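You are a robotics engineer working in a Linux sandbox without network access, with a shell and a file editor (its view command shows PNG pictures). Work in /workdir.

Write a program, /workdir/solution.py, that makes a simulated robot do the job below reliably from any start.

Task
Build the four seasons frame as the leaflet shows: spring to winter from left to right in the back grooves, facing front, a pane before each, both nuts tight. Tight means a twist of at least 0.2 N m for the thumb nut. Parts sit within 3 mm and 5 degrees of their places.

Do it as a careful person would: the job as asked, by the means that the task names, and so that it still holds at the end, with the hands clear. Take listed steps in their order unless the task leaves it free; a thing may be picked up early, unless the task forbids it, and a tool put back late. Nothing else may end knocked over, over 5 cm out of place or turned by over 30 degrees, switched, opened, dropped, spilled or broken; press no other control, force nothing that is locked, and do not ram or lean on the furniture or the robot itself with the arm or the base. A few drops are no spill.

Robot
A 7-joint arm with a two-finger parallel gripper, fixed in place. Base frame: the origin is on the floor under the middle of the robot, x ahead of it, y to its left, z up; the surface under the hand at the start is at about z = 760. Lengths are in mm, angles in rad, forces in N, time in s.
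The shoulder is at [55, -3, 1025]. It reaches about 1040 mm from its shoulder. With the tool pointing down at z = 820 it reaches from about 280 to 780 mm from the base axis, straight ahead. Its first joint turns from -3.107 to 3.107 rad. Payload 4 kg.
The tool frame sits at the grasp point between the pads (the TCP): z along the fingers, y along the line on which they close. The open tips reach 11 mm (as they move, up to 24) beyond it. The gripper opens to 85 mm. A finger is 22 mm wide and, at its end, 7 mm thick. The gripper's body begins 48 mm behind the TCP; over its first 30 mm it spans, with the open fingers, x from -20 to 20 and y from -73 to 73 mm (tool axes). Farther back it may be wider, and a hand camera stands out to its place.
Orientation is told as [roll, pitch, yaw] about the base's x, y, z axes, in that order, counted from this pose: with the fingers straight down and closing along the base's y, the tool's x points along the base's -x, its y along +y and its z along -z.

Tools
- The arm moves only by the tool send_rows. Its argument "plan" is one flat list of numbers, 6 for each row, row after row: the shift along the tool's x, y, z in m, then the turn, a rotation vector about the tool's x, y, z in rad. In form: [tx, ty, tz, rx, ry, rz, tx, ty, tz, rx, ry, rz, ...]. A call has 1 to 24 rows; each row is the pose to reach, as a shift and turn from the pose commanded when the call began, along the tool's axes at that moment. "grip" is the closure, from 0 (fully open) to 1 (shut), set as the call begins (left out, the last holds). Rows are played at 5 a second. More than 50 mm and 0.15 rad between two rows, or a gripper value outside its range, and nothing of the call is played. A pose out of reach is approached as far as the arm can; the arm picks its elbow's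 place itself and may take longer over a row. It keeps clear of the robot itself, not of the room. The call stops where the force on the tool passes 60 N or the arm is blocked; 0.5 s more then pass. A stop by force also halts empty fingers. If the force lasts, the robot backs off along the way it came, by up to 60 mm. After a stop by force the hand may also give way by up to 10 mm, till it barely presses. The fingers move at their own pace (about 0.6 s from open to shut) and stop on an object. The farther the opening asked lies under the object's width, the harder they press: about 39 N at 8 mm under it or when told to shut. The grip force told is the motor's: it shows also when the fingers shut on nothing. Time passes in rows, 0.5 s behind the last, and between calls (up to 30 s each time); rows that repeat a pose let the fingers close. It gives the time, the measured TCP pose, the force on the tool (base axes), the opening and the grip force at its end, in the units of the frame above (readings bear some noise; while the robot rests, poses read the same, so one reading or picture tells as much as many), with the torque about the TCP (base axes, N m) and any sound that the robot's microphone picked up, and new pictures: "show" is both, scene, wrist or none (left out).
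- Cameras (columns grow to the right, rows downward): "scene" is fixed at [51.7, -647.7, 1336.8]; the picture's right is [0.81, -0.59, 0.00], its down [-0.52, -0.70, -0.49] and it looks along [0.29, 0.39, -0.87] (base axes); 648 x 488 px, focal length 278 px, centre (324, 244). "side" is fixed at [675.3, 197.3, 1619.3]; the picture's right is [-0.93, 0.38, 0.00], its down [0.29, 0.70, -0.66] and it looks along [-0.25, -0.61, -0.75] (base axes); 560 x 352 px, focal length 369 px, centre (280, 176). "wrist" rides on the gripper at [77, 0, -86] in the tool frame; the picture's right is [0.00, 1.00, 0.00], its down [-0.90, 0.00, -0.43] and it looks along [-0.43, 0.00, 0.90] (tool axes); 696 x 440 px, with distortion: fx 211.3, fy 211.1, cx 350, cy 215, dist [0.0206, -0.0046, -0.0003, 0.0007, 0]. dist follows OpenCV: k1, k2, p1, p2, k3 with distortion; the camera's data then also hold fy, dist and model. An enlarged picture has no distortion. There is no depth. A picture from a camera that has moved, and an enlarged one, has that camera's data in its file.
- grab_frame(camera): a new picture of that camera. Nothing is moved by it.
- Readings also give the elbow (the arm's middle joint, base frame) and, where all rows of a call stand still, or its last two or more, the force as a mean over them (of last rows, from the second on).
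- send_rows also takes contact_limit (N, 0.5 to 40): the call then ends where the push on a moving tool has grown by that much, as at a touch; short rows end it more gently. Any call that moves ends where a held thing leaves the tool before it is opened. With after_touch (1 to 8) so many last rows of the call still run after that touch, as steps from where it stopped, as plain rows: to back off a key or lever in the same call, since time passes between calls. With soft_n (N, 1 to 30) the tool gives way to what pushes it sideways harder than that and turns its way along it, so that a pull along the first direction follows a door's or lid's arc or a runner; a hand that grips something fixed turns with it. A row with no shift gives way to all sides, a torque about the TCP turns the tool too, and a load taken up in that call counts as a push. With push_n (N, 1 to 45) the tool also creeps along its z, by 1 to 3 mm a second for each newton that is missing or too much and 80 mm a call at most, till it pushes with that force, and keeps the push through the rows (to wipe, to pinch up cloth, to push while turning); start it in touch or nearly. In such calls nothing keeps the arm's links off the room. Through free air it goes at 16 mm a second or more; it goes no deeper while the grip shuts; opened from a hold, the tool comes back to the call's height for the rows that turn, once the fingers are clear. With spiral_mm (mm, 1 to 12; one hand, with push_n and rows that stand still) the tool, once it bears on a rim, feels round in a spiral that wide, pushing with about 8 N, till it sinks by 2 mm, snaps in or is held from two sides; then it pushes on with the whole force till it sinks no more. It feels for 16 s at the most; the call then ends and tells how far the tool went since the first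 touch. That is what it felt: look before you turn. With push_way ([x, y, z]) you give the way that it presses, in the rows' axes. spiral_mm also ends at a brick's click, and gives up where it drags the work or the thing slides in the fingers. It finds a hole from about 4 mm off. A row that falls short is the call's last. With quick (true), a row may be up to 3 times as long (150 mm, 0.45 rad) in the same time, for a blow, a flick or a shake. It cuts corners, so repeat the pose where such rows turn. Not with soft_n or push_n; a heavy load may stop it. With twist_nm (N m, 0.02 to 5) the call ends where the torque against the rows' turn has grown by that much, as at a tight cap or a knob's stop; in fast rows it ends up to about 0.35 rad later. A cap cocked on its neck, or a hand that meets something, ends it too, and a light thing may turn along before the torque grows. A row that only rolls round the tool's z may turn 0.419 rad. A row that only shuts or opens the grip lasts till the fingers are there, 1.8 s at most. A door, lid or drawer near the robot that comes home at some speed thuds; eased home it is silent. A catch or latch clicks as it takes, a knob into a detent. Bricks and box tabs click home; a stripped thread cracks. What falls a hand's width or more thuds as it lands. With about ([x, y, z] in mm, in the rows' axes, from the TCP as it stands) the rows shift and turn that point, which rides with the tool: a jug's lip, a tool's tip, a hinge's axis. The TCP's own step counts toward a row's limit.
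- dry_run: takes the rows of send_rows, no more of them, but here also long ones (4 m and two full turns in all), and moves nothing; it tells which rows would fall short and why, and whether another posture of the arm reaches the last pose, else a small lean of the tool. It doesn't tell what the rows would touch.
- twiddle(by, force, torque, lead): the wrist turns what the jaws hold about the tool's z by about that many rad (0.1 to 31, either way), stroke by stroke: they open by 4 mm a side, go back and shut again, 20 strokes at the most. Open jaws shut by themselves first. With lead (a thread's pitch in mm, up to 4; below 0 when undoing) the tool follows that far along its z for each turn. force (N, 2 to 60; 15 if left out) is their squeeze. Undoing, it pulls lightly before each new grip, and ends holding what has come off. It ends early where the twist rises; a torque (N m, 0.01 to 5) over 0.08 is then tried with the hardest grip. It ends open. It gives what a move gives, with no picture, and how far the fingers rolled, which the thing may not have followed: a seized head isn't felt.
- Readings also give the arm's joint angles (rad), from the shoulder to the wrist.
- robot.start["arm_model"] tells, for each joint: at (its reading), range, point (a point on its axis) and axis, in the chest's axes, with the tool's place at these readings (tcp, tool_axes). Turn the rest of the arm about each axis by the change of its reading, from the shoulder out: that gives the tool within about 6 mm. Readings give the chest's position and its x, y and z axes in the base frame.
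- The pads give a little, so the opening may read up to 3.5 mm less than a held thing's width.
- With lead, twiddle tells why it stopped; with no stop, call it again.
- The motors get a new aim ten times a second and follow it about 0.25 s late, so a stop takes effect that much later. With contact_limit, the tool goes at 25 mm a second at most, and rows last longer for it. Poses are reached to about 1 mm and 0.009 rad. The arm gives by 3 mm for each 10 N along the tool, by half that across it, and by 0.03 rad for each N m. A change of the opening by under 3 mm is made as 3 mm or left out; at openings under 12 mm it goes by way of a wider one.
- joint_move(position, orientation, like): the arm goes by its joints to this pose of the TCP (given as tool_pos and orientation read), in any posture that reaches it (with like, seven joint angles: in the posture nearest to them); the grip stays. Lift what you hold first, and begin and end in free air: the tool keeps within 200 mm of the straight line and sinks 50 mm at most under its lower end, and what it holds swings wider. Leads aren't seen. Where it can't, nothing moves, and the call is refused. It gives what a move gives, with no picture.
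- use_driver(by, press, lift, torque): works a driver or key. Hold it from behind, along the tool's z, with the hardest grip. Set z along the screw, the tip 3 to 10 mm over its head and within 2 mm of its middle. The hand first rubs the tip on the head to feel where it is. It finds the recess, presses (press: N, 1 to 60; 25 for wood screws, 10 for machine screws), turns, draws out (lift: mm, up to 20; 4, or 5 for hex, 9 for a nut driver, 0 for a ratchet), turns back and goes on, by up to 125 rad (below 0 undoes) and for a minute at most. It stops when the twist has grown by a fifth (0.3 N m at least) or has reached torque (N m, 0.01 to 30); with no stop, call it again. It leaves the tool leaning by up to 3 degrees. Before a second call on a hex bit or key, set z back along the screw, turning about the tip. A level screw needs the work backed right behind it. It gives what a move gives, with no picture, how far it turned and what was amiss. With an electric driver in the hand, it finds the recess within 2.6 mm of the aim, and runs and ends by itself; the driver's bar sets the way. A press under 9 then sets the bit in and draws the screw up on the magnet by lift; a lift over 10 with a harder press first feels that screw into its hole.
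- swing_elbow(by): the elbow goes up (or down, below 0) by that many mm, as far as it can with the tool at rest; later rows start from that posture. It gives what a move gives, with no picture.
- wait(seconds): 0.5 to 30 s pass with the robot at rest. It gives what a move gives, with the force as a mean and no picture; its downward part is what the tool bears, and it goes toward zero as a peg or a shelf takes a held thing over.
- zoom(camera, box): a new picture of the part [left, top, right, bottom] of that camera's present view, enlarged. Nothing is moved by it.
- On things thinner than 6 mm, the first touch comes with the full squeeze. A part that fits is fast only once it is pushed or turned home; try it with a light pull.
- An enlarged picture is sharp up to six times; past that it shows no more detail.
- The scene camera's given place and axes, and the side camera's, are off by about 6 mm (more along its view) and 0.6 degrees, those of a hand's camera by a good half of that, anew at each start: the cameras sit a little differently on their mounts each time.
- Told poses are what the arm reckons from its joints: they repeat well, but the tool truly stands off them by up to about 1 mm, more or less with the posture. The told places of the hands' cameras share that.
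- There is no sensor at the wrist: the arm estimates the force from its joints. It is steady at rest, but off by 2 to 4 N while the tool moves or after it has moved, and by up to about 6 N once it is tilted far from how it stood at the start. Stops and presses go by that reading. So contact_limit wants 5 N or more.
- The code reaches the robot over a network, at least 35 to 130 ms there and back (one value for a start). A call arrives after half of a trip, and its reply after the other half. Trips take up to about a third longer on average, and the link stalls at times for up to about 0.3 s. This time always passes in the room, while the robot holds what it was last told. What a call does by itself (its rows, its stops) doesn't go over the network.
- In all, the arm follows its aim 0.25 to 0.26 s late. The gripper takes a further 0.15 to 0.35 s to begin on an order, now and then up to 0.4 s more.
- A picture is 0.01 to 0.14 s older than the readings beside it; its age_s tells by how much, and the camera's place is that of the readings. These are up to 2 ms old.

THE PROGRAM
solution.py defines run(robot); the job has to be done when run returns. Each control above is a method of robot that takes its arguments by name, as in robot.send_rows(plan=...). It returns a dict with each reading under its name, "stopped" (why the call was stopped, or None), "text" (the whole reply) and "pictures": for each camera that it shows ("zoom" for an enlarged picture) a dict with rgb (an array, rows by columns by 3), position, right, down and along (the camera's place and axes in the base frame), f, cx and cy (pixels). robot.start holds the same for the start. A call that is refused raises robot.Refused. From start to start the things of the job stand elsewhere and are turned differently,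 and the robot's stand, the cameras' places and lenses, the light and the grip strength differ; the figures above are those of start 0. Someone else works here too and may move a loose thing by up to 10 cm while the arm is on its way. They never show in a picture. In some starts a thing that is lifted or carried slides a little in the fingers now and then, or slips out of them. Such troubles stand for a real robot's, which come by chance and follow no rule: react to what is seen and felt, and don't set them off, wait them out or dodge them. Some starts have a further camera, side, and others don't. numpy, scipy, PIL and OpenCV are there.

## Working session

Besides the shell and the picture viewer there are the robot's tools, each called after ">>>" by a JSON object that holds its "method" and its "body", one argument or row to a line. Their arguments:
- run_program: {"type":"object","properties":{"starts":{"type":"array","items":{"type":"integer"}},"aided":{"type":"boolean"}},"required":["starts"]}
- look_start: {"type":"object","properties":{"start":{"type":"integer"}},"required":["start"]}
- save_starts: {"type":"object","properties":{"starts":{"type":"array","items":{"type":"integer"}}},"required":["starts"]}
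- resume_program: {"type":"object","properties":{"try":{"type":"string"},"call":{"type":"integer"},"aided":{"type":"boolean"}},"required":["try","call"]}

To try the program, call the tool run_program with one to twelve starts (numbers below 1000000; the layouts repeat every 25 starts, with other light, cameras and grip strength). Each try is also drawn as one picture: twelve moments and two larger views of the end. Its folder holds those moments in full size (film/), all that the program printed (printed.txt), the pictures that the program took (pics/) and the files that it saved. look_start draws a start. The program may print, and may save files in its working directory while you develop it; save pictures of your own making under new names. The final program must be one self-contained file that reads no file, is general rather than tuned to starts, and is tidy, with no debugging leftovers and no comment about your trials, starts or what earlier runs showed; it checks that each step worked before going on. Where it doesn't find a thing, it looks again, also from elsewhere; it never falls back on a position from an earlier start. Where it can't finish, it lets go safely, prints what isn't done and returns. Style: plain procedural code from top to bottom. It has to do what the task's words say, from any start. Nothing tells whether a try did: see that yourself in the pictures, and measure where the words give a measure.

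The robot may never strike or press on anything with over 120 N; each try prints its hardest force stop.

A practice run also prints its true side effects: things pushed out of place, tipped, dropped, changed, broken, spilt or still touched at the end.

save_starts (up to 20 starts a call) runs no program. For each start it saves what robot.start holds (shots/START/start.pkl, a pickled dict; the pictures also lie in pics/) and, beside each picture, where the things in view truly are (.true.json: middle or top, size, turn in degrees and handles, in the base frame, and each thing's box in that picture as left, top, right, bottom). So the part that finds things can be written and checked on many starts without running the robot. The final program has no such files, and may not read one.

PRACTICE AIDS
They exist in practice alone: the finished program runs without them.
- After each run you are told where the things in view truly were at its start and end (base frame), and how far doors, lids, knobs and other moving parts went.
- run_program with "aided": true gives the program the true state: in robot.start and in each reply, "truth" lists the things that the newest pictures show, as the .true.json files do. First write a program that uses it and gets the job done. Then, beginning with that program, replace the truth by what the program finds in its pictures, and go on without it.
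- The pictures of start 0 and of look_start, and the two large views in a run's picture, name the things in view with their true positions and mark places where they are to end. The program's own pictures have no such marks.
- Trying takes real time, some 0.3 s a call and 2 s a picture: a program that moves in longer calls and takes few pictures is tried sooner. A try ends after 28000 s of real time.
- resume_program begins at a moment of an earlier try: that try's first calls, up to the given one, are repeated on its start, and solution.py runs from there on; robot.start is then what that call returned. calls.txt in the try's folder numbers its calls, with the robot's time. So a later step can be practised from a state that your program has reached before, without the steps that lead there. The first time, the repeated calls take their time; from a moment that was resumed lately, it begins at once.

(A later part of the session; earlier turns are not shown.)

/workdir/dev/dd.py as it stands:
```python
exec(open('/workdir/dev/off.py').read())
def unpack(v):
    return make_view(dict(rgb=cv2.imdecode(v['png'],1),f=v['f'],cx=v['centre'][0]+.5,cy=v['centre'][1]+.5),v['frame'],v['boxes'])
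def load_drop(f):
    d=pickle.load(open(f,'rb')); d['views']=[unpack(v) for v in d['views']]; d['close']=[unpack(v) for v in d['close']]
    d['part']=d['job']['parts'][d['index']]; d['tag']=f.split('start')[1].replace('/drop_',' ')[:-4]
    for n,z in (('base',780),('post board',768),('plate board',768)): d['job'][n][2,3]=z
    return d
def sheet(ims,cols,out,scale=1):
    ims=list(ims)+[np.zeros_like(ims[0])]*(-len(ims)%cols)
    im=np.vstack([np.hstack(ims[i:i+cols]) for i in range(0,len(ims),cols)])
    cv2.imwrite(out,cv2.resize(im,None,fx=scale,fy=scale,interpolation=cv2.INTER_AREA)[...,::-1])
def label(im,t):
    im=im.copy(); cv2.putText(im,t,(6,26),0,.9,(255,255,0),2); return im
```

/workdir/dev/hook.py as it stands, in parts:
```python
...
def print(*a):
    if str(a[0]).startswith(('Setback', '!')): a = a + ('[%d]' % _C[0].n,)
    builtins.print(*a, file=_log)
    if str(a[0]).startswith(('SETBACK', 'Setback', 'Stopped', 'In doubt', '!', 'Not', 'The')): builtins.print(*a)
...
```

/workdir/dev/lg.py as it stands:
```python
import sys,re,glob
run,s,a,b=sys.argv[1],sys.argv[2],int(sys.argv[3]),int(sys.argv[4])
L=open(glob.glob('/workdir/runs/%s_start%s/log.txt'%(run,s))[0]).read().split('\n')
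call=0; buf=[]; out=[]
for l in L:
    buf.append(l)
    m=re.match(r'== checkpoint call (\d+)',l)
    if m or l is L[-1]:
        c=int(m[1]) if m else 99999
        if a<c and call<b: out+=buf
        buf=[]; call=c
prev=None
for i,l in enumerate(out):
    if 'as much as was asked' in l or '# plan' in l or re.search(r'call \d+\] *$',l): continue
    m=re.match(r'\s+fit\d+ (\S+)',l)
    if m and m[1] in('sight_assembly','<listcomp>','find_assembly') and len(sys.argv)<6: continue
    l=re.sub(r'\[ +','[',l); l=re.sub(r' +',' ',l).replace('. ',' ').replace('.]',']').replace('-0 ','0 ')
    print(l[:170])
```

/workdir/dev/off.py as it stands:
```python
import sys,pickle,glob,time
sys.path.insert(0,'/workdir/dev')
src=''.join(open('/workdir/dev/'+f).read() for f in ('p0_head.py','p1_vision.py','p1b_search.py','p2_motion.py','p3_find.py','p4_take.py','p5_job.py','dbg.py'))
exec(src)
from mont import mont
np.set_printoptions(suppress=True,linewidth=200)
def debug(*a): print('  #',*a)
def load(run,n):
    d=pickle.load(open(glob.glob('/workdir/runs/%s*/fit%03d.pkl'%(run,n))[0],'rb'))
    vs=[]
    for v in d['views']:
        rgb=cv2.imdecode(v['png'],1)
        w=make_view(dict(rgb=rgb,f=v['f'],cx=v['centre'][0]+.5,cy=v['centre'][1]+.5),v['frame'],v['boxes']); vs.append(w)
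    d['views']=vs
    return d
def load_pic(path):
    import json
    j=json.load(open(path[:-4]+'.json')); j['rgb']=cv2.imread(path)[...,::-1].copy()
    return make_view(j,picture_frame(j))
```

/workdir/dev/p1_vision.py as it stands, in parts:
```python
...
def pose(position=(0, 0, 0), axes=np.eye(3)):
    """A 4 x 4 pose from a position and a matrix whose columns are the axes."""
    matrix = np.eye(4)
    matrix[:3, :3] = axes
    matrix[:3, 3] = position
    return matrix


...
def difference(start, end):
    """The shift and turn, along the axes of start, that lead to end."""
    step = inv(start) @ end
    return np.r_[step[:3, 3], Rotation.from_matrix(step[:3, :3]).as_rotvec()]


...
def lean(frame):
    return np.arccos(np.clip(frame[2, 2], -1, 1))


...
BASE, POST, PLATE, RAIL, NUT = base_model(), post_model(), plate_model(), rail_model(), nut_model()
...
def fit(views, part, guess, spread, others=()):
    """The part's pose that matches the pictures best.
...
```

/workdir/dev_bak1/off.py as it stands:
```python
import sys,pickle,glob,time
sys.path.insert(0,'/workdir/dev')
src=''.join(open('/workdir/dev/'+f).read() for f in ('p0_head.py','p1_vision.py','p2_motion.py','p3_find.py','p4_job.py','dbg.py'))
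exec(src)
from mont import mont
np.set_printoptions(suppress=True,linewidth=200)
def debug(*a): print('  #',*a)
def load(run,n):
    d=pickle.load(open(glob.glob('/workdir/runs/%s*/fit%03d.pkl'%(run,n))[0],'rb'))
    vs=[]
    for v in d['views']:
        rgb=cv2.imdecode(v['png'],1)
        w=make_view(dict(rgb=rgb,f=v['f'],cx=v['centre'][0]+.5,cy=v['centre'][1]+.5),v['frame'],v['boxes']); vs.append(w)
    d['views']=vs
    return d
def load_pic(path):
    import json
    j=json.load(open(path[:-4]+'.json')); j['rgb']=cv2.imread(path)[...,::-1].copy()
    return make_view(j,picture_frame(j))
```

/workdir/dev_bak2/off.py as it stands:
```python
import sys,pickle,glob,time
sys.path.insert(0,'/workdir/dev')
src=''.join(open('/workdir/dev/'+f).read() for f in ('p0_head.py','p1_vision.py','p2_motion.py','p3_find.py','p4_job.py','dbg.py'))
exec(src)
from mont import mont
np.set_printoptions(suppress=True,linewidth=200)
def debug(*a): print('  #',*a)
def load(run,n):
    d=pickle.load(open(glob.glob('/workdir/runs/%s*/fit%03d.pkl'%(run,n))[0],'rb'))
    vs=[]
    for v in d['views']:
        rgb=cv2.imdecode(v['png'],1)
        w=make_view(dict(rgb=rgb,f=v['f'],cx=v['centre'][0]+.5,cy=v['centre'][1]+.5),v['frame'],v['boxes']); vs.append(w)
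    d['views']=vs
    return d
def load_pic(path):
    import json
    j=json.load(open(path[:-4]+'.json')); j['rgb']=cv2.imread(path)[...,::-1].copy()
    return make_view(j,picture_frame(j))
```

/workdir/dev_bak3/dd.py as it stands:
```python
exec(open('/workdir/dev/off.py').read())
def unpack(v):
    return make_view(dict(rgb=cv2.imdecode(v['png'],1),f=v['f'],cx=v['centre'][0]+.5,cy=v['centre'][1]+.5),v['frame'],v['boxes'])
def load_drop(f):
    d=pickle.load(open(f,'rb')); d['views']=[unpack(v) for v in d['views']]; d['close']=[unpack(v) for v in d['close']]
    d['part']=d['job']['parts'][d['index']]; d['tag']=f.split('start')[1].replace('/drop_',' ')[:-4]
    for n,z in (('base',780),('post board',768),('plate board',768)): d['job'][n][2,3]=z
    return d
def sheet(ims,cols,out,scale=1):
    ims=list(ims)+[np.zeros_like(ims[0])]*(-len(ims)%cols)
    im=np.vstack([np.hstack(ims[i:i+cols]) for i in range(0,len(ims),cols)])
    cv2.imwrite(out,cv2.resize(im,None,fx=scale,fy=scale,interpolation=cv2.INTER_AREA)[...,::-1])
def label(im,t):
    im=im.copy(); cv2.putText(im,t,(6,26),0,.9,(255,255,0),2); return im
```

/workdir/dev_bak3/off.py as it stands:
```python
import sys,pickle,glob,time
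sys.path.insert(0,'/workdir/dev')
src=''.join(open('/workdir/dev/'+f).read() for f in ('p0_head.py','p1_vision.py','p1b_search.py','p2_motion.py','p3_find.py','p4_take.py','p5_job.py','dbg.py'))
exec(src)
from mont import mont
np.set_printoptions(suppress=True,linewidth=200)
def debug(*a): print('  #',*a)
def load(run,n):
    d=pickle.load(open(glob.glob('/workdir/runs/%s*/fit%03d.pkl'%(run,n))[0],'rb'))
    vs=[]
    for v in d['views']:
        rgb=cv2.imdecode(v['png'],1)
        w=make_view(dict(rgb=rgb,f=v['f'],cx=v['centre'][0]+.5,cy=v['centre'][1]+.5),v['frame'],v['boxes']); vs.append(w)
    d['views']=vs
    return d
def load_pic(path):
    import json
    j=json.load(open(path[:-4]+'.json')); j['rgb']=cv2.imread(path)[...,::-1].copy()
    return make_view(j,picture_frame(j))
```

View /tmp/a.png

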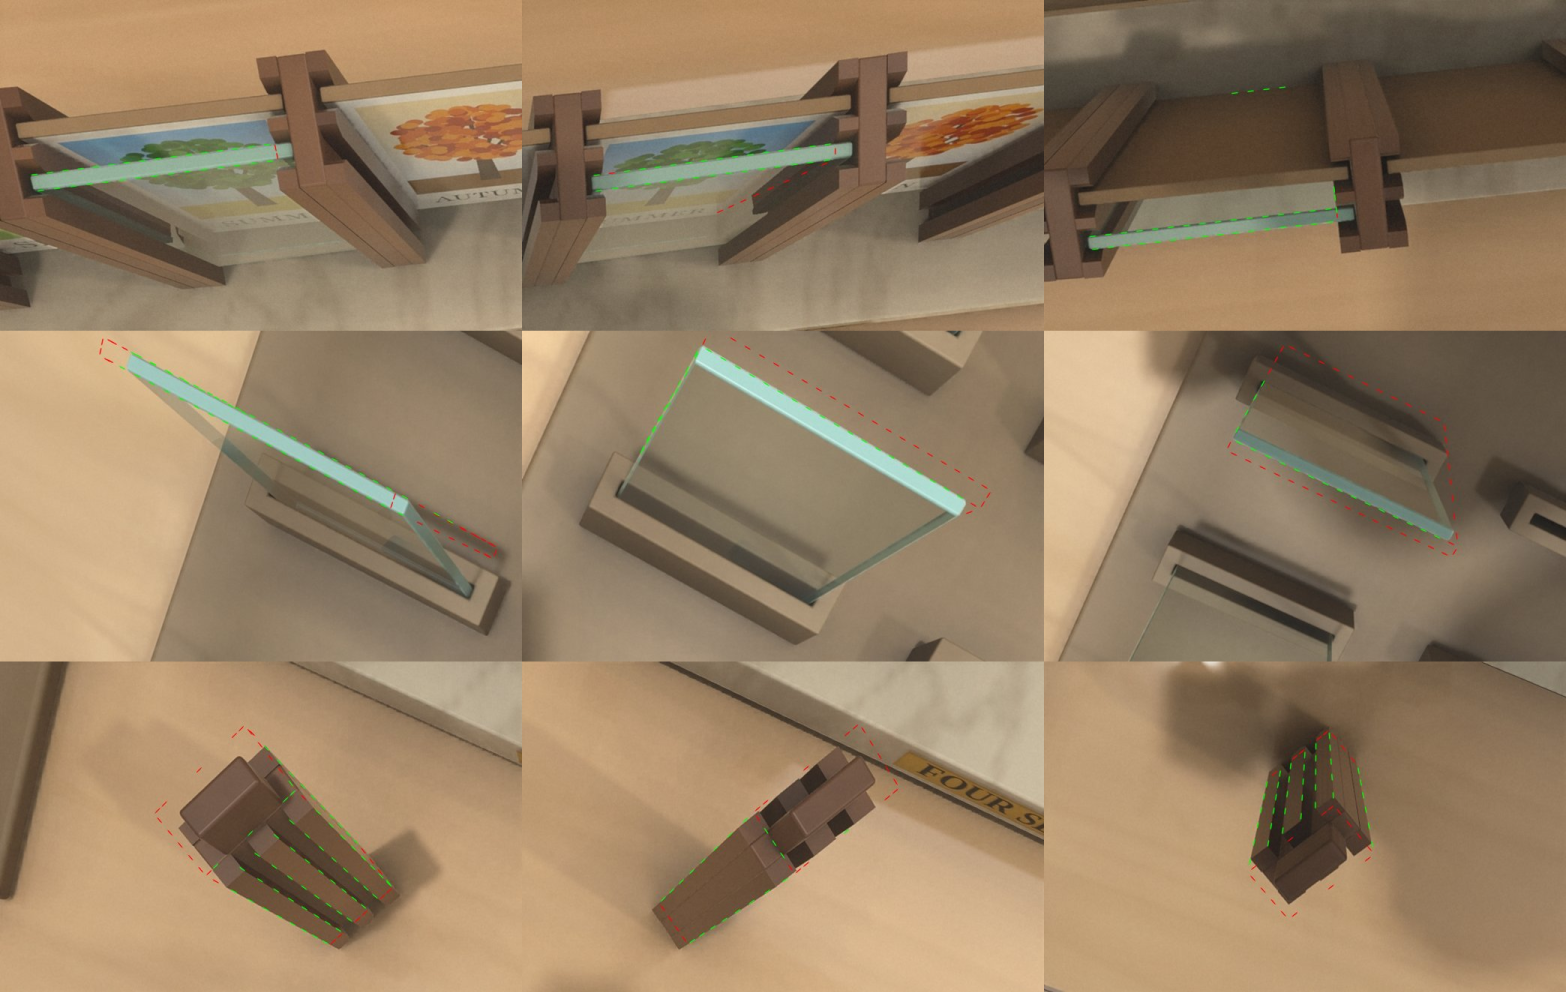

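```bash
cd /workdir; for a in "105 145 215" "218 145 260" "225 165 425" "223 104 128"; do echo "=== $a"; python3 dev/lg.py 022 $a | grep -v 'sight_loose\|# 0\.\|sight_stored\|dipped\|slid\|aligned\|measure_held\|looks_seated\|# seated\|untwist' | cut -c1-130; done
```

```text
=== 105 145 215
 gripped t=230 [0 0.4 86.5 179.8 0.3 0.2] F [-0.4, 0.8, -0.9] w 2.9
! drop 5 picture 0.3 [148]
 [234 s, call 149] heard: thud
Setback: a picture slipped out of the fingers [150]
== checkpoint call 153 t 238.6 bbbbblssssssss
 # likeness [0.88 0 0 0 ]
 # found picture ('spring picture', array([-0.2, 0.4, 1.7]), -130.0, 10)
 # regrasp 3 tool z [-0.18 -0.02 -0.98] rest [[0.0, 0.0, 1.0], [-228.2, -116.8, -12.0]] [0 0 -1]
 gripped t=278 [-14.6 0.1 85.1 -0.1 180 0 ] F [0.5, 2.1, 0.0] w 2.9
 # touch 1.28
 # truth ('spring picture', array([1.3, 0.3, 0.1]), -130.0, 0)
 upright t=299 [28.4 2 -5.3 0 -0.2 0 ] F [0.2, -1.8, -2.1] w 2.9
 home t=301 [0.4 1 -16.1 0.1 -0.2 0 ] F [0.3, 0.0, 3.7] w 2.9
== checkpoint call 187 t 305.0 bbbbblssssssss
 # likeness [0.93 0.02 0 0 ]
 # found picture ('spring picture', array([0.4, 0.5, 0 ]), -130.0, 0)
 gripped t=323 [-0.2 0.1 86.3 -179.9 -0.1 -0.2] F [-1.9, 0.2, -0.8] w 2.9
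 # touch 0.71
 # truth ('spring picture', array([0.2, 0.6, 0 ]), -135.0, 0)
 upright t=343 [-28.9 0.2 -7 0 0 0 ] F [0.3, -0.7, -1.6] w 2.9
 home t=347 [-0.3 0.6 0 0 0.2 0 ] F [-0.3, -0.3, 5.4] w 2.9
== checkpoint call 214 t 350.1 bbbbbbssssssss
 gripped t=360 [-0.2 0.2 86.4 -179.9 0 -0.2] F [0.2, -0.1, 0.4] w 2.9
 # touch -18.11
 # truth ('autumn picture', array([-0.4, -0.3, -0.2]), -135.0, 0)
 upright t=380 [28.2 -0.4 -6.1 -0.1 0.3 -0.2] F [0.6, 0.0, -0.2] w 2.9
 home t=384 [-0.3 1.8 0.6 0.2 0.3 -0.2] F [-1.2, 0.0, 8.4] w 2.9
== checkpoint call 239 t 387.7 bbbbbbbsssssss
=== 218 145 260
 gripped t=223 [-0.6 -0.1 86.9 -179.7 0.2 0.1] F [-2.0, -0.8, 1.7] w 2.8
 [226 s, call 149] heard: thud
 [226 s, call 149] stopped in row 8: the held thing left the tool; the commanded pose is now the measured one
Setback: a picture slipped out of the fingers [149]
== checkpoint call 152 t 229.6 bbbbblssssssss
 # likeness [0 0.19 0 0 ]
 # found picture ('spring picture', array([0.3, -0.2, 0.6]), 176.0, 87)
 # regrasp 56.0 tool z [0.48 0.46 -0.75] rest [[0.0, 0.0, 1.0], [-50.0, -100.0, -20.0]] [-0.61 0.35 -0.71]
 gripped t=264 [19.1 -1.3 28 -100.9 -100.9 41.4] F [-3.2, 2.9, 1.2] w 56.0
 # touch -3.99
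 # truth ('spring picture', array([0.3, 1.4, 0.2]), 105.0, 3)
 down t=285 [-0.1 0.5 -0.3 0 0.1 0 ] F [-0.3, 2.1, 1.6] w 56.0
== checkpoint call 183 t 289.1 bbbbblssssssss
 # likeness [0 0 0.94 0 ]
 # found picture ('spring picture', array([0.2, 0.6, 0.7]), 98.0, 90)
 # regrasp 56.0 tool z [0 0 -1] rest [[0.0, 0.0, 1.0], [50.0, -100.0, -20.0]] [-0.87 0.5 0 ]
 gripped t=336 [-57.7 0.3 18.4 69.2 69.1 69.3] F [-1.1, 0.3, 4.5] w 56.0
 # touch 0.76
 # truth ('spring picture', array([0 , -0.5, 0.5]), -75.0, 0)
 down t=360 [0.6 0.3 -0.3 0.3 0.2 -0.1] F [0.8, 0.1, -0.3] w 56.0
== checkpoint call 223 t 364.9 bbbbblssssssss
 # likeness [0.14 0 0 0 ]
 # found picture ('spring picture', array([-0.6, -0.5, 0 ]), -74.0, 90)
 # regrasp 56.0 tool z [0 0 -1] rest [[0.0, 0.0, 1.0], [50.0, -100.0, -20.0]] [-0.87 0.5 0 ]
 gripped t=430 [-57.8 0.1 18.4 -69.3 69.3 -69.2] F [-1.7, 0.4, 2.4] w 56.0
 # touch 0.96
 # truth ('spring picture', array([0 , 0.7, 0.2]), 105.0, 1)
 down t=453 [-0.1 0.4 -0.1 -0.1 0.1 0 ] F [0.5, 0.2, -1.6] w 56.0
== checkpoint call 274 t 457.0 bbbbblssssssss
=== 225 165 425
 gripped t=273 [-0.1 -0.1 86.3 -179.9 0.4 -0.2] F [0.7, -1.1, 0.2] w 2.8
! drop 5 picture 0.4 [167]
 [277 s, call 168] heard: thud
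Setback: a picture slipped out of the fingers [169]
== checkpoint call 172 t 281.5 bbbbblssssssss
 # likeness [0 0.96 0 0.06]
 # found picture ('spring picture', array([0.4, -0.2, -0.1]), 133.0, 90)
 # regrasp 3 tool z [0.26 -0.01 -0.97] rest [[0.0, 0.0, 1.0], [-246.1, -112.2, -12.0]] [-0.97 0.04 -0.26]
 gripped t=314 [-65.9 0.1 45.5 -0.1 104.9 -0.3] F [0.9, 0.6, -1.4] w 3.2
 # touch -0.57
 # truth ('spring picture', array([-0.5, 0.8, 0.6]), -137.0, 1)
Setback: the plate board is not where it was [196]
 # touch 0.11
 # truth ('spring picture', array([-1.2, 0.6, -0.2]), -137.0, 1)
Setback while letting go: the plate board is not where it was [206]
 [347 s, call 207] heard: thud
 [347 s, call 207] stopped in row 15: the held thing left the tool; the commanded pose is now the measured one
Setback while letting go: a picture slipped out of the fingers [207]
== checkpoint call 210 t 350.5 bbbbblssssssss
 # likeness [0 0 0 0.96]
 # found picture ('spring picture', array([-0.2, 0.2, 0.6]), -137.0, 73)
 # regrasp 56.0 tool z [0 0.03 -1 ] rest [[0.0, 0.0, 1.0], [-50.0, -100.0, -20.0]] [-0.93 0.25 -0.26]
 gripped t=385 [-41.2 0 24.1 80.4 80.3 61.7] F [1.0, 0.9, 0.9] w 56.0
 # touch -0.39
 # truth ('spring picture', array([-0.2, -0.6, 0.7]), -59.0, 0)
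 down t=405 [0.3 0.1 -0.4 0.1 0 0.1] F [-0.8, -0.7, 0.2] w 56.0
== checkpoint call 244 t 408.7 bbbbblssssssss
 # likeness [0.98 0.13 0.06 0 ]
 # found picture ('spring picture', array([0.6, 0.5, 0 ]), -59.0, 0)
 gripped t=431 [-0.3 -0.5 86.5 -179.7 0.2 -0.4] F [-0.4, 1.0, 0.6] w 2.8
 # touch 0.7
 # truth ('spring picture', array([-0.6, 0.2, -1.1]), -135.0, 0)
 upright t=451 [-28.7 0.3 -7.3 0.3 0 -0.2] F [2.1, 0.6, -1.5] w 2.8
 home t=455 [0.1 0.8 0.6 0.3 0.1 -0.2] F [-0.6, 0.3, 4.5] w 2.8
== checkpoint call 273 t 458.4 bbbbbbssssssss
 gripped t=468 [11.1 1 87.3 179.1 0 -15.5] F [-1.1, -0.1, 1.9] w 2.8
 # touch 0.44
 # truth ('autumn picture', array([0.3, 0.2, 0 ]), -135.0, 0)
 upright t=489 [29.8 0.1 -7.2 -0.1 -0.2 0.1] F [-1.2, 1.5, -0.7] w 2.8
 home t=493 [0.9 -0.6 0.3 -0.1 0 0.2] F [-1.1, 0.8, 5.5] w 2.8
== checkpoint call 298 t 496.8 bbbbbbbsssssss
 gripped t=507 [-0.4 -0.6 86.6 -179.9 0 0 ] F [1.2, -0.5, 0.0] w 2.8
! drop 7 pane 0.4 [305]
 [512 s, call 306] heard: thud
Setback: a pane slipped out of the fingers [307]
== checkpoint call 310 t 516.8 bbbbbbblssssss
 # found pane ('clear pane', array([0 , -0.2, 0.5]), -48.0, 90)
 # regrasp 3 tool z [-0.5 0.02 -0.87] rest [[0.0, 0.0, -1.0], [-245.9, -113.2, 74.0]] [-0.87 0.03 -0.5 ]
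 gripped t=551 [-18.9 -0.1 18.9 -90 0.3 -155.9] F [-1.0, -1.2, 0.1] w 2.8
 # touch -1.1
 # truth ('clear pane', array([2.4, -0.6, -1.5]), 42.0, 4)
 upright t=577 [28.9 -2 -3.7 -0.1 0.1 0.1] F [-3.3, -0.4, 3.2] w 2.8
 home t=578 [0.4 -0.3 -3.6 0 0 0 ] F [-1.1, -1.1, -0.8] w 2.8
 # touch 0.09
 # truth ('clear pane', array([1.3, -0.7, -1.3]), 44.0, 4)
 upright t=597 [-29.5 -3.1 0.3 -0.3 0.5 0.5] F [-0.6, 1.6, 8.6] w 3.2
 # touch -0.21
 # truth ('clear pane', array([1.4, 0.1, -1.9]), 44.0, 4)
 upright t=616 [28.9 -2.5 -3.9 -0.3 -0.2 0.1] F [-1.8, -3.2, 2.0] w 2.8
 home t=618 [0.6 -1 -4 -0.3 -0.2 0.1] F [-1.8, -1.3, 1.2] w 2.8
Setback: a pane did not go into a holder [371]
 # touch -0.21
 # truth ('clear pane', array([0.9, -0.4, -2 ]), -74.0, 5)
 down t=640 [0.3 0 0.3 -0.4 -0.2 0 ] F [2.3, 0.1, 0.9] w 2.8
== checkpoint call 386 t 643.9 bbbbbbblssssss
 # found pane ('clear pane', array([0.6, -0.1, 0 ]), -75.0, 0)
 gripped t=664 [0.4 0.2 86.5 179.9 0.5 -0.1] F [-0.2, 0.9, -0.1] w 2.8
 # touch -2.5
 # truth ('clear pane', array([-0.3, -0.2, -0.1]), -135.0, 1)
 upright t=685 [28.6 -0.4 -6.8 0 0.2 0.1] F [-0.2, 1.0, -0.3] w 2.8
 home t=688 [0.8 -0.2 21.4 -0.1 0 0.2] F [0.5, -0.6, 0.5] w 2.8
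== checkpoint call 416 t 691.2 bbbbbbbbssssss
 gripped t=702 [-0.2 0.1 86.4 180 -0.1 -0.2] F [-0.1, 0.2, 1.2] w 2.8
 [706 s, call 423] heard: thud
 [706 s, call 423] stopped in row 9: the held thing left the tool; the commanded pose is now the measured one
Setback: a pane slipped out of the fingers [423]
== checkpoint call 426 t 709.1 bbbbbbbblsssss
=== 223 104 128
 fit029 read_seasons q=0.60 n=310 [666.7 -119.1 766.6] yaw -134.0 lean 0.1 d [-0.8 6.8 -1.4 0 -0.1 0.1]
 # season gaps [[0.7, 0.02, 0.85, 0.54], [0.45, 0.54, 1.09, 0.02], [0.05, 0.65, 0.78, 0.44], [0.75, 0.8, 0.08, 1.02]]
 gripped t=149 [1.1 -0.4 86.4 -179.7 -0.2 0.5] F [-1.4, -0.7, 3.9] w 2.9
! drop 3 picture 0.7 [102]
 [154 s, call 103] heard: thud
Setback: a picture slipped out of the fingers [104]
== checkpoint call 107 t 158.4 bbblssssssssss
 # likeness [0.02 0 0 0.05]
 # found picture ('summer picture', array([-0.2, -0.9, -1.6]), -135.0, 90)
 # regrasp 56.0 tool z [0 0 -1] rest [[0.0, 0.0, 1.0], [-212.4, -82.8, -12.0]] [-0.02 1 0 ]
Setback: the fingers did not get round a picture [122]
== checkpoint call 125 t 194.1 bbblssssssssss
Setback: the arm did not reach its pose [126]
== checkpoint call 129 t 200.3 bbblssssssssss
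```

```bash
cd /workdir; python3 - <<'EOF'
import glob,re
for run in ('016','017','019','020','021','022'):
  for d in sorted(glob.glob('runs/%s_*'%run)):
    try: L=open(d+'/log.txt').read().split('\n')
    except: L=open(d+'/printed.txt').read().split('\n')
    out=[]; first=False; usual=True; drop=False; n=0
    for l in L:
        if l.startswith('  # regrasp'): usual=False
        if l.startswith('== check'): usual=True; first=True; drop=False
        if l.startswith('! drop'): drop=True
        m=re.match(r'\s+gripped t=(\d+).* w ([\d.]+)',l)
        if m: first=True; w=round(float(m[2])); n+=1
        m=re.match(r'\s+# touch ([-\d.]+)',l)
        if m:
            if float(m[1])<-2.2: out.append('%s%.0f'%('' if first else '*',-float(m[1]))+('' if usual else 'r'))
            first=False
        if 'slipped out' in l and not drop: out.append('OUT'+('' if usual else 'r'))
    if out: print(d[5:].replace('_start',':'),n,' '.join(out))
EOF
```

```text
017:103 14 9 6
017:104 14 3 4 6
017:105 6 3 2
017:110 7 12
017:38 14 *4
019:105 20 6 OUT
021:109 27 3 OUT *5 OUTr OUTr
021:110 17 3 4
021:204 16 4 OUT
021:217 2 OUT
021:218 19 OUT OUT OUTr OUT
021:220 15 2 OUT 6
021:223 22 3 OUT 3 OUT
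022:105 18 18 19 2r OUTr
022:109 12 8 12 7r
022:110 16 OUT OUT OUTr
022:114 15 2 4r
022:204 9 14 4
022:217 17 *5 OUT
022:218 13 OUT 4r
022:220 8 OUT
022:225 22 *2 OUTr 2 OUT
```

```bash
cd /workdir; python3 dev/lg.py 022 223 108 166 all | grep 'sight_assembly\|sight_loose q\|call\|Setb' | cut -c1-130 | sed -n '4,16p'; sed -n '119,130p' runs/022_start223/calls.txt | tr '\n' ';'; python3 - <<'EOF'
import cv2,numpy as np,glob,re
L=open('/workdir/runs/022_start223/log.txt').read()
n=int(re.findall(r'fit(\d+) sight_loose',L[:L.index('# found')])[-1])
im=np.hstack([cv2.imread('/workdir/runs/022_start223/fit%03d_%d.jpg'%(n,i)) for i in range(3)])
cv2.imwrite('/tmp/a.png',cv2.resize(im,None,fx=.6,fy=.6,interpolation=cv2.INTER_AREA))
EOF
```

```text
 fit035 sight_loose q=0.57 n=138 [429.4 -162.4 761 ] yaw -135.4 lean 89.6 d [0.6 2 0.1 0.4 0.1 -0.9]
 fit036 sight_loose q=0.55 n=156 [489.8 -223.3 764.3] yaw 44.9 lean 93.0 d [0 8.8 0.4 6.6 0 -1.9]
 fit037 sight_loose q=0.56 n=150 [429.5 -162.6 760.9] yaw -135.4 lean 88.8 d [0.1 7.1 0.3 1.2 0.2 8.9]
 fit038 sight_loose q=0.52 n=144 [429.2 -162.5 760.7] yaw 44.6 lean 89.5 d [-1.2 -4.7 -1.7 1 0.4 -4.8]
 fit039 sight_loose q=0.56 n=150 [489.8 -223.5 763.7] yaw 44.8 lean 92.4 d [0 0.5 -0.1 0.6 0.1 0.1]
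Setback: the fingers did not get round a picture [122]
== checkpoint call 125 t 194.1 bbblssssssssss
Setback: the arm did not reach its pose [126]
== checkpoint call 129 t 200.3 bbblssssssssss
 fit040 sight_assembly q=0.56 n=595 [469.3 -292.5 779.3] yaw -135.0 lean 0.1 d [-0.1 -0.1 -0.7 0 0.1 0 ]
 fit041 sight_assembly q=0.62 n=36 [264.3 -507.5 767.3] yaw -137.4 lean 0.0 d [-0.1 0 -0.7 0 0 0 ]
 fit042 sight_assembly q=0.51 n=378 [665.8 -118.8 767.9] yaw -134.1 lean 0.1 d [0.2 -0.2 -0.1 0 -0.1 0 ]
 fit043 sight_loose q=0.57 n=108 [433.3 -159.6 760.6] yaw -135.8 lean 89.4 d [0.1 4.1 0.6 1.4 0.4 -1.2]
119 180.2 s zoom;120 185.6 s send_rows;121 188.2 s send_rows;122 190.0 s send_rows;123 191.6 s send_rows;124 192.7 s send_rows;125 194.1 s send_rows;126 197.6 s send_rows;127 198.3 s send_rows;128 199.5 s send_rows;129 200.3 s send_rows;130 202.1 s send_rows;
```

View /tmp/a.png

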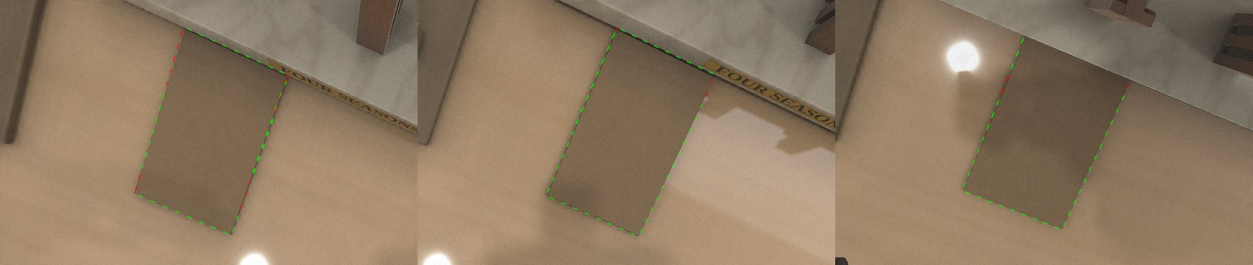

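```bash
cd /workdir; mkdir -p dev_bak4; cp dev/p*.py dev_bak4/; cat > dev/t8.py <<'EOF'
exec(open('/workdir/dev/dd.py').read())
import re
def debug(*a): pass
long=np.linalg.norm(POST['edges'][:,1]-POST['edges'][:,0],axis=1)>50
ENDS=dict(POST,edges=POST['edges'][~long])
ims=[]
for d in sorted(glob.glob('/workdir/runs/02[12]_*')):
    L=open(d+'/log.txt').read().split('\n'); last=None
    for l in L:
        m=re.match(r'\s+fit(\d+) ',l)
        if m: last=int(m[1])
        if l.startswith('  # found post'):
            r=load(d.split('/')[-1],last); f=r['frame']; t=time.time()
            flip=pose((0,0,51))@np.diag([1,-1,-1,1.])@pose((0,0,-51))
            R=[fit(r['views'],ENDS,g,(.3,.3,8,.003,.003,.01),r['others']) for g in (f,f@flip)]
            print(d[-12:],last,'lean %.0f'%np.degrees(lean(f)),l[29:].strip()[-30:],[(round(x['quality'],2),x['count'],round(difference(g,x['frame'])[2],1)) for x,g in zip(R,(f,f@flip))],flush=True)
EOF
python3 dev/t8.py
```

```text
021_start111 30 lean 180 -0.3, -0.6,  0. ]), -127.0, 1) [(np.float64(0.2), 144, np.float64(0.0)), (np.float64(0.59), 91, np.float64(0.0))]
021_start111 32 lean 90  0.2, -0.5,  0.9]), 134.0, 90) [(np.float64(0.24), 89, np.float64(-13.2)), (np.float64(0.53), 85, np.float64(-0.7))]
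021_start111 34 lean 180  0.2, -0.2,  0.1]), 14.0, 180) [(np.float64(0.56), 144, np.float64(0.0)), (np.float64(0.58), 75, np.float64(-13.9))]
021_start111 36 lean 90  0.2, -0.7, -0.3]), -45.0, 90) [(np.float64(0.49), 87, np.float64(-0.0)), (np.float64(0.24), 85, np.float64(-13.9))]
021_start111 46 lean 84  0.5, -0.4,  0. ]), 104.0, 84) [(np.float64(0.41), 55, np.float64(-0.0)), (np.float64(0.2), 71, np.float64(-13.9))]
021_start111 48 lean 0 ([ 0.4,  0.3, -0.1]), 15.0, 0) [(np.float64(0.55), 94, np.float64(-0.0)), (np.float64(0.39), 151, np.float64(-13.9))]
021_start114 25 lean 90  0.5, -0.1,  0.6]), 110.0, 90) [(np.float64(0.5), 86, np.float64(-0.0)), (np.float64(0.19), 86, np.float64(-13.9))]
021_start217 25 lean 90  0.1, -0.7, -1. ]), 135.0, 90) [(np.float64(0.54), 69, np.float64(0.0)), (np.float64(0.37), 34, np.float64(-13.9))]
021_start218 35 lean 1  0.3, -0.6,  0.5]), -131.0, 1) [(np.float64(0.57), 91, np.float64(0.0)), (np.float64(0.24), 129, np.float64(0.1))]
021_start218 45 lean 0 -0.3, -0.3,  0.5]), -131.0, 0) [(np.float64(0.58), 89, np.float64(-0.0)), (np.float64(0.24), 125, np.float64(-0.1))]
021_start220 25 lean 0 -0.1,  0. ,  0.9]), -135.0, 0) [(np.float64(0.68), 91, np.float64(-0.0)), (np.float64(0.28), 130, np.float64(0.0))]
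021_start223 30 lean 108  0.9,  0.1, -0.5]), 43.0, 108) [(np.float64(0.47), 103, np.float64(-0.1)), (np.float64(0.27), 71, np.float64(-13.8))]
021_start223 32 lean 0 [ 1.5, -1.1,  0.7]), -75.0, 0) [(np.float64(0.52), 80, np.float64(-0.0)), (np.float64(0.25), 119, np.float64(-0.0))]
022_start110 37 lean 92 [-0.1, -1.2, -0.7]), 52.0, 92) [(np.float64(0.5), 82, np.float64(-0.0)), (np.float64(0.22), 76, np.float64(0.3))]
022_start110 41 lean 0 -0.4, -1. ,  0.3]), -165.0, 0) [(np.float64(0.6), 80, np.float64(0.0)), (np.float64(0.28), 137, np.float64(-0.3))]
022_start220 32 lean 180  0.2,  0. , -0. ]), -135.0, 0) [(np.float64(0.31), 130, np.float64(-0.0)), (np.float64(0.63), 93, np.float64(0.1))]
022_start220 36 lean 90  0.1,  0.1, -1. ]), -16.0, 90) [(np.float64(0.18), 80, np.float64(0.0)), (np.float64(0.54), 82, np.float64(0.7))]
022_start220 40 lean 0  0.5, -0.5,  4.5]), 15.0, 180) [(np.float64(0.62), 54, np.float64(-10.2)), (np.float64(0.56), 127, np.float64(-3.6))]
022_start220 52 lean 0  [(np.float64(0.65), 54, np.float64(-16.0)), (np.float64(0.57), 125, np.float64(2.2))]
022_start220 64 lean 180  0.5, -0.5, -0. ]), 27.0, 180) [(np.float64(0.55), 131, np.float64(0.0)), (np.float64(0.58), 58, np.float64(-13.6))]
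022_start220 68 lean 90  0. , -0. , -0.3]), -45.0, 90) [(np.float64(0.41), 76, np.float64(0.0)), (np.float64(0.18), 78, np.float64(-14.0))]
022_start220 80 lean 90  0. , -0.1, -1.4]), -42.0, 90) [(np.float64(0.47), 82, np.float64(-0.3)), (np.float64(0.18), 81, np.float64(-13.7))]
```

```bash
cd /workdir && wc -l dev/p*.py && cat dev/p0_head.py
```

```text
   57 dev/p0_head.py
  402 dev/p1_vision.py
  108 dev/p1b_search.py
  225 dev/p2_motion.py
  360 dev/p3_find.py
  357 dev/p4_take.py
  287 dev/p5_job.py
 1796 total
"""Builds the four seasons frame: posts, pictures, panes, top rail and thumb nuts.

Lengths are in mm and angles in rad. Poses are 4 x 4 matrices in the robot's base frame.
"""
from itertools import permutations, product

import cv2
import numpy as np
from numpy.linalg import inv
from scipy.ndimage import gaussian_filter1d, grey_dilation
from scipy.optimize import least_squares, linear_sum_assignment
from scipy.spatial.distance import cdist
from scipy.spatial.transform import Rotation

# The kit's measures. Heights on the frame count from the top face of its base.
TABLE_Z = 760.0
BASE_HEIGHT = 20.0
BASE_HALF_WIDTH = 33.9
PITCH = 63.4
MORTISES = (-PITCH, 0.0, PITCH)
BAYS = (-1.5 * PITCH, -0.5 * PITCH, 0.5 * PITCH, 1.5 * PITCH)
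GROOVE_Y = 4.8
POST_TOP = 88.0
POST_LENGTH = 102.0
TENON = 14.0
STUD_X = 128.7
STUD_TOP = 108.0
PLATE_WIDTH, PLATE_HEIGHT = 56.0, 86.0
RAIL_LENGTH, RAIL_WIDTH, RAIL_HEIGHT = 280.0, 28.0, 10.0
NUT_RADIUS, NUT_HEIGHT, WHEEL_HEIGHT = 12.75, 13.0, 9.0
NUT_TOP = POST_TOP + RAIL_HEIGHT + NUT_HEIGHT
THREAD_PITCH = 1.0
NUT_GRIP = 8.5
RUN_DOWN_TORQUE, FINAL_TORQUE = 0.3, 0.45
# Where the fingertips usually grip each part, and its width there.
USUAL_GRIPS = {"post": ((0, 0, POST_LENGTH - 32), 14), "picture": ((0, 0, PLATE_HEIGHT - 24), 3),
               "pane": ((0, 0, PLATE_HEIGHT - 24), 3), "rail": ((38, 0, -3), RAIL_WIDTH)}
BOARD_HEIGHT = 8.0
HOLDER_HEIGHT = 16.0
CARRY_Z = TABLE_Z + 150
# The colour of each picture's tree, as a share of its white border's.
SEASONS = {"spring": (0.86, 0.56, 0.70), "summer": (0.40, 0.58, 0.34),
           "autumn": (0.75, 0.42, 0.22), "winter": (0.47, 0.51, 0.63)}

# The robot.
TOOL_DOWN = np.diag([-1.0, 1.0, -1.0])
UPPER_ARM, FOREARM, WRIST_TO_TCP = 420.8, 314.4, 310.0
NEAR_REACH, EASY_REACH, FULL_REACH = 290.0, 716.0, 724.0
WRIST_LIMITS = np.array([(-2.2, 0.4, -2.95), (2.2, 1.9, 2.95)])
PLAY, APPROACH = 12.0, 45.0
HAND_MARKS = np.array([(0.0, 0, 20), (0, 0, -30)])


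class Setback(Exception):
    """A step did not work out as planned."""
```

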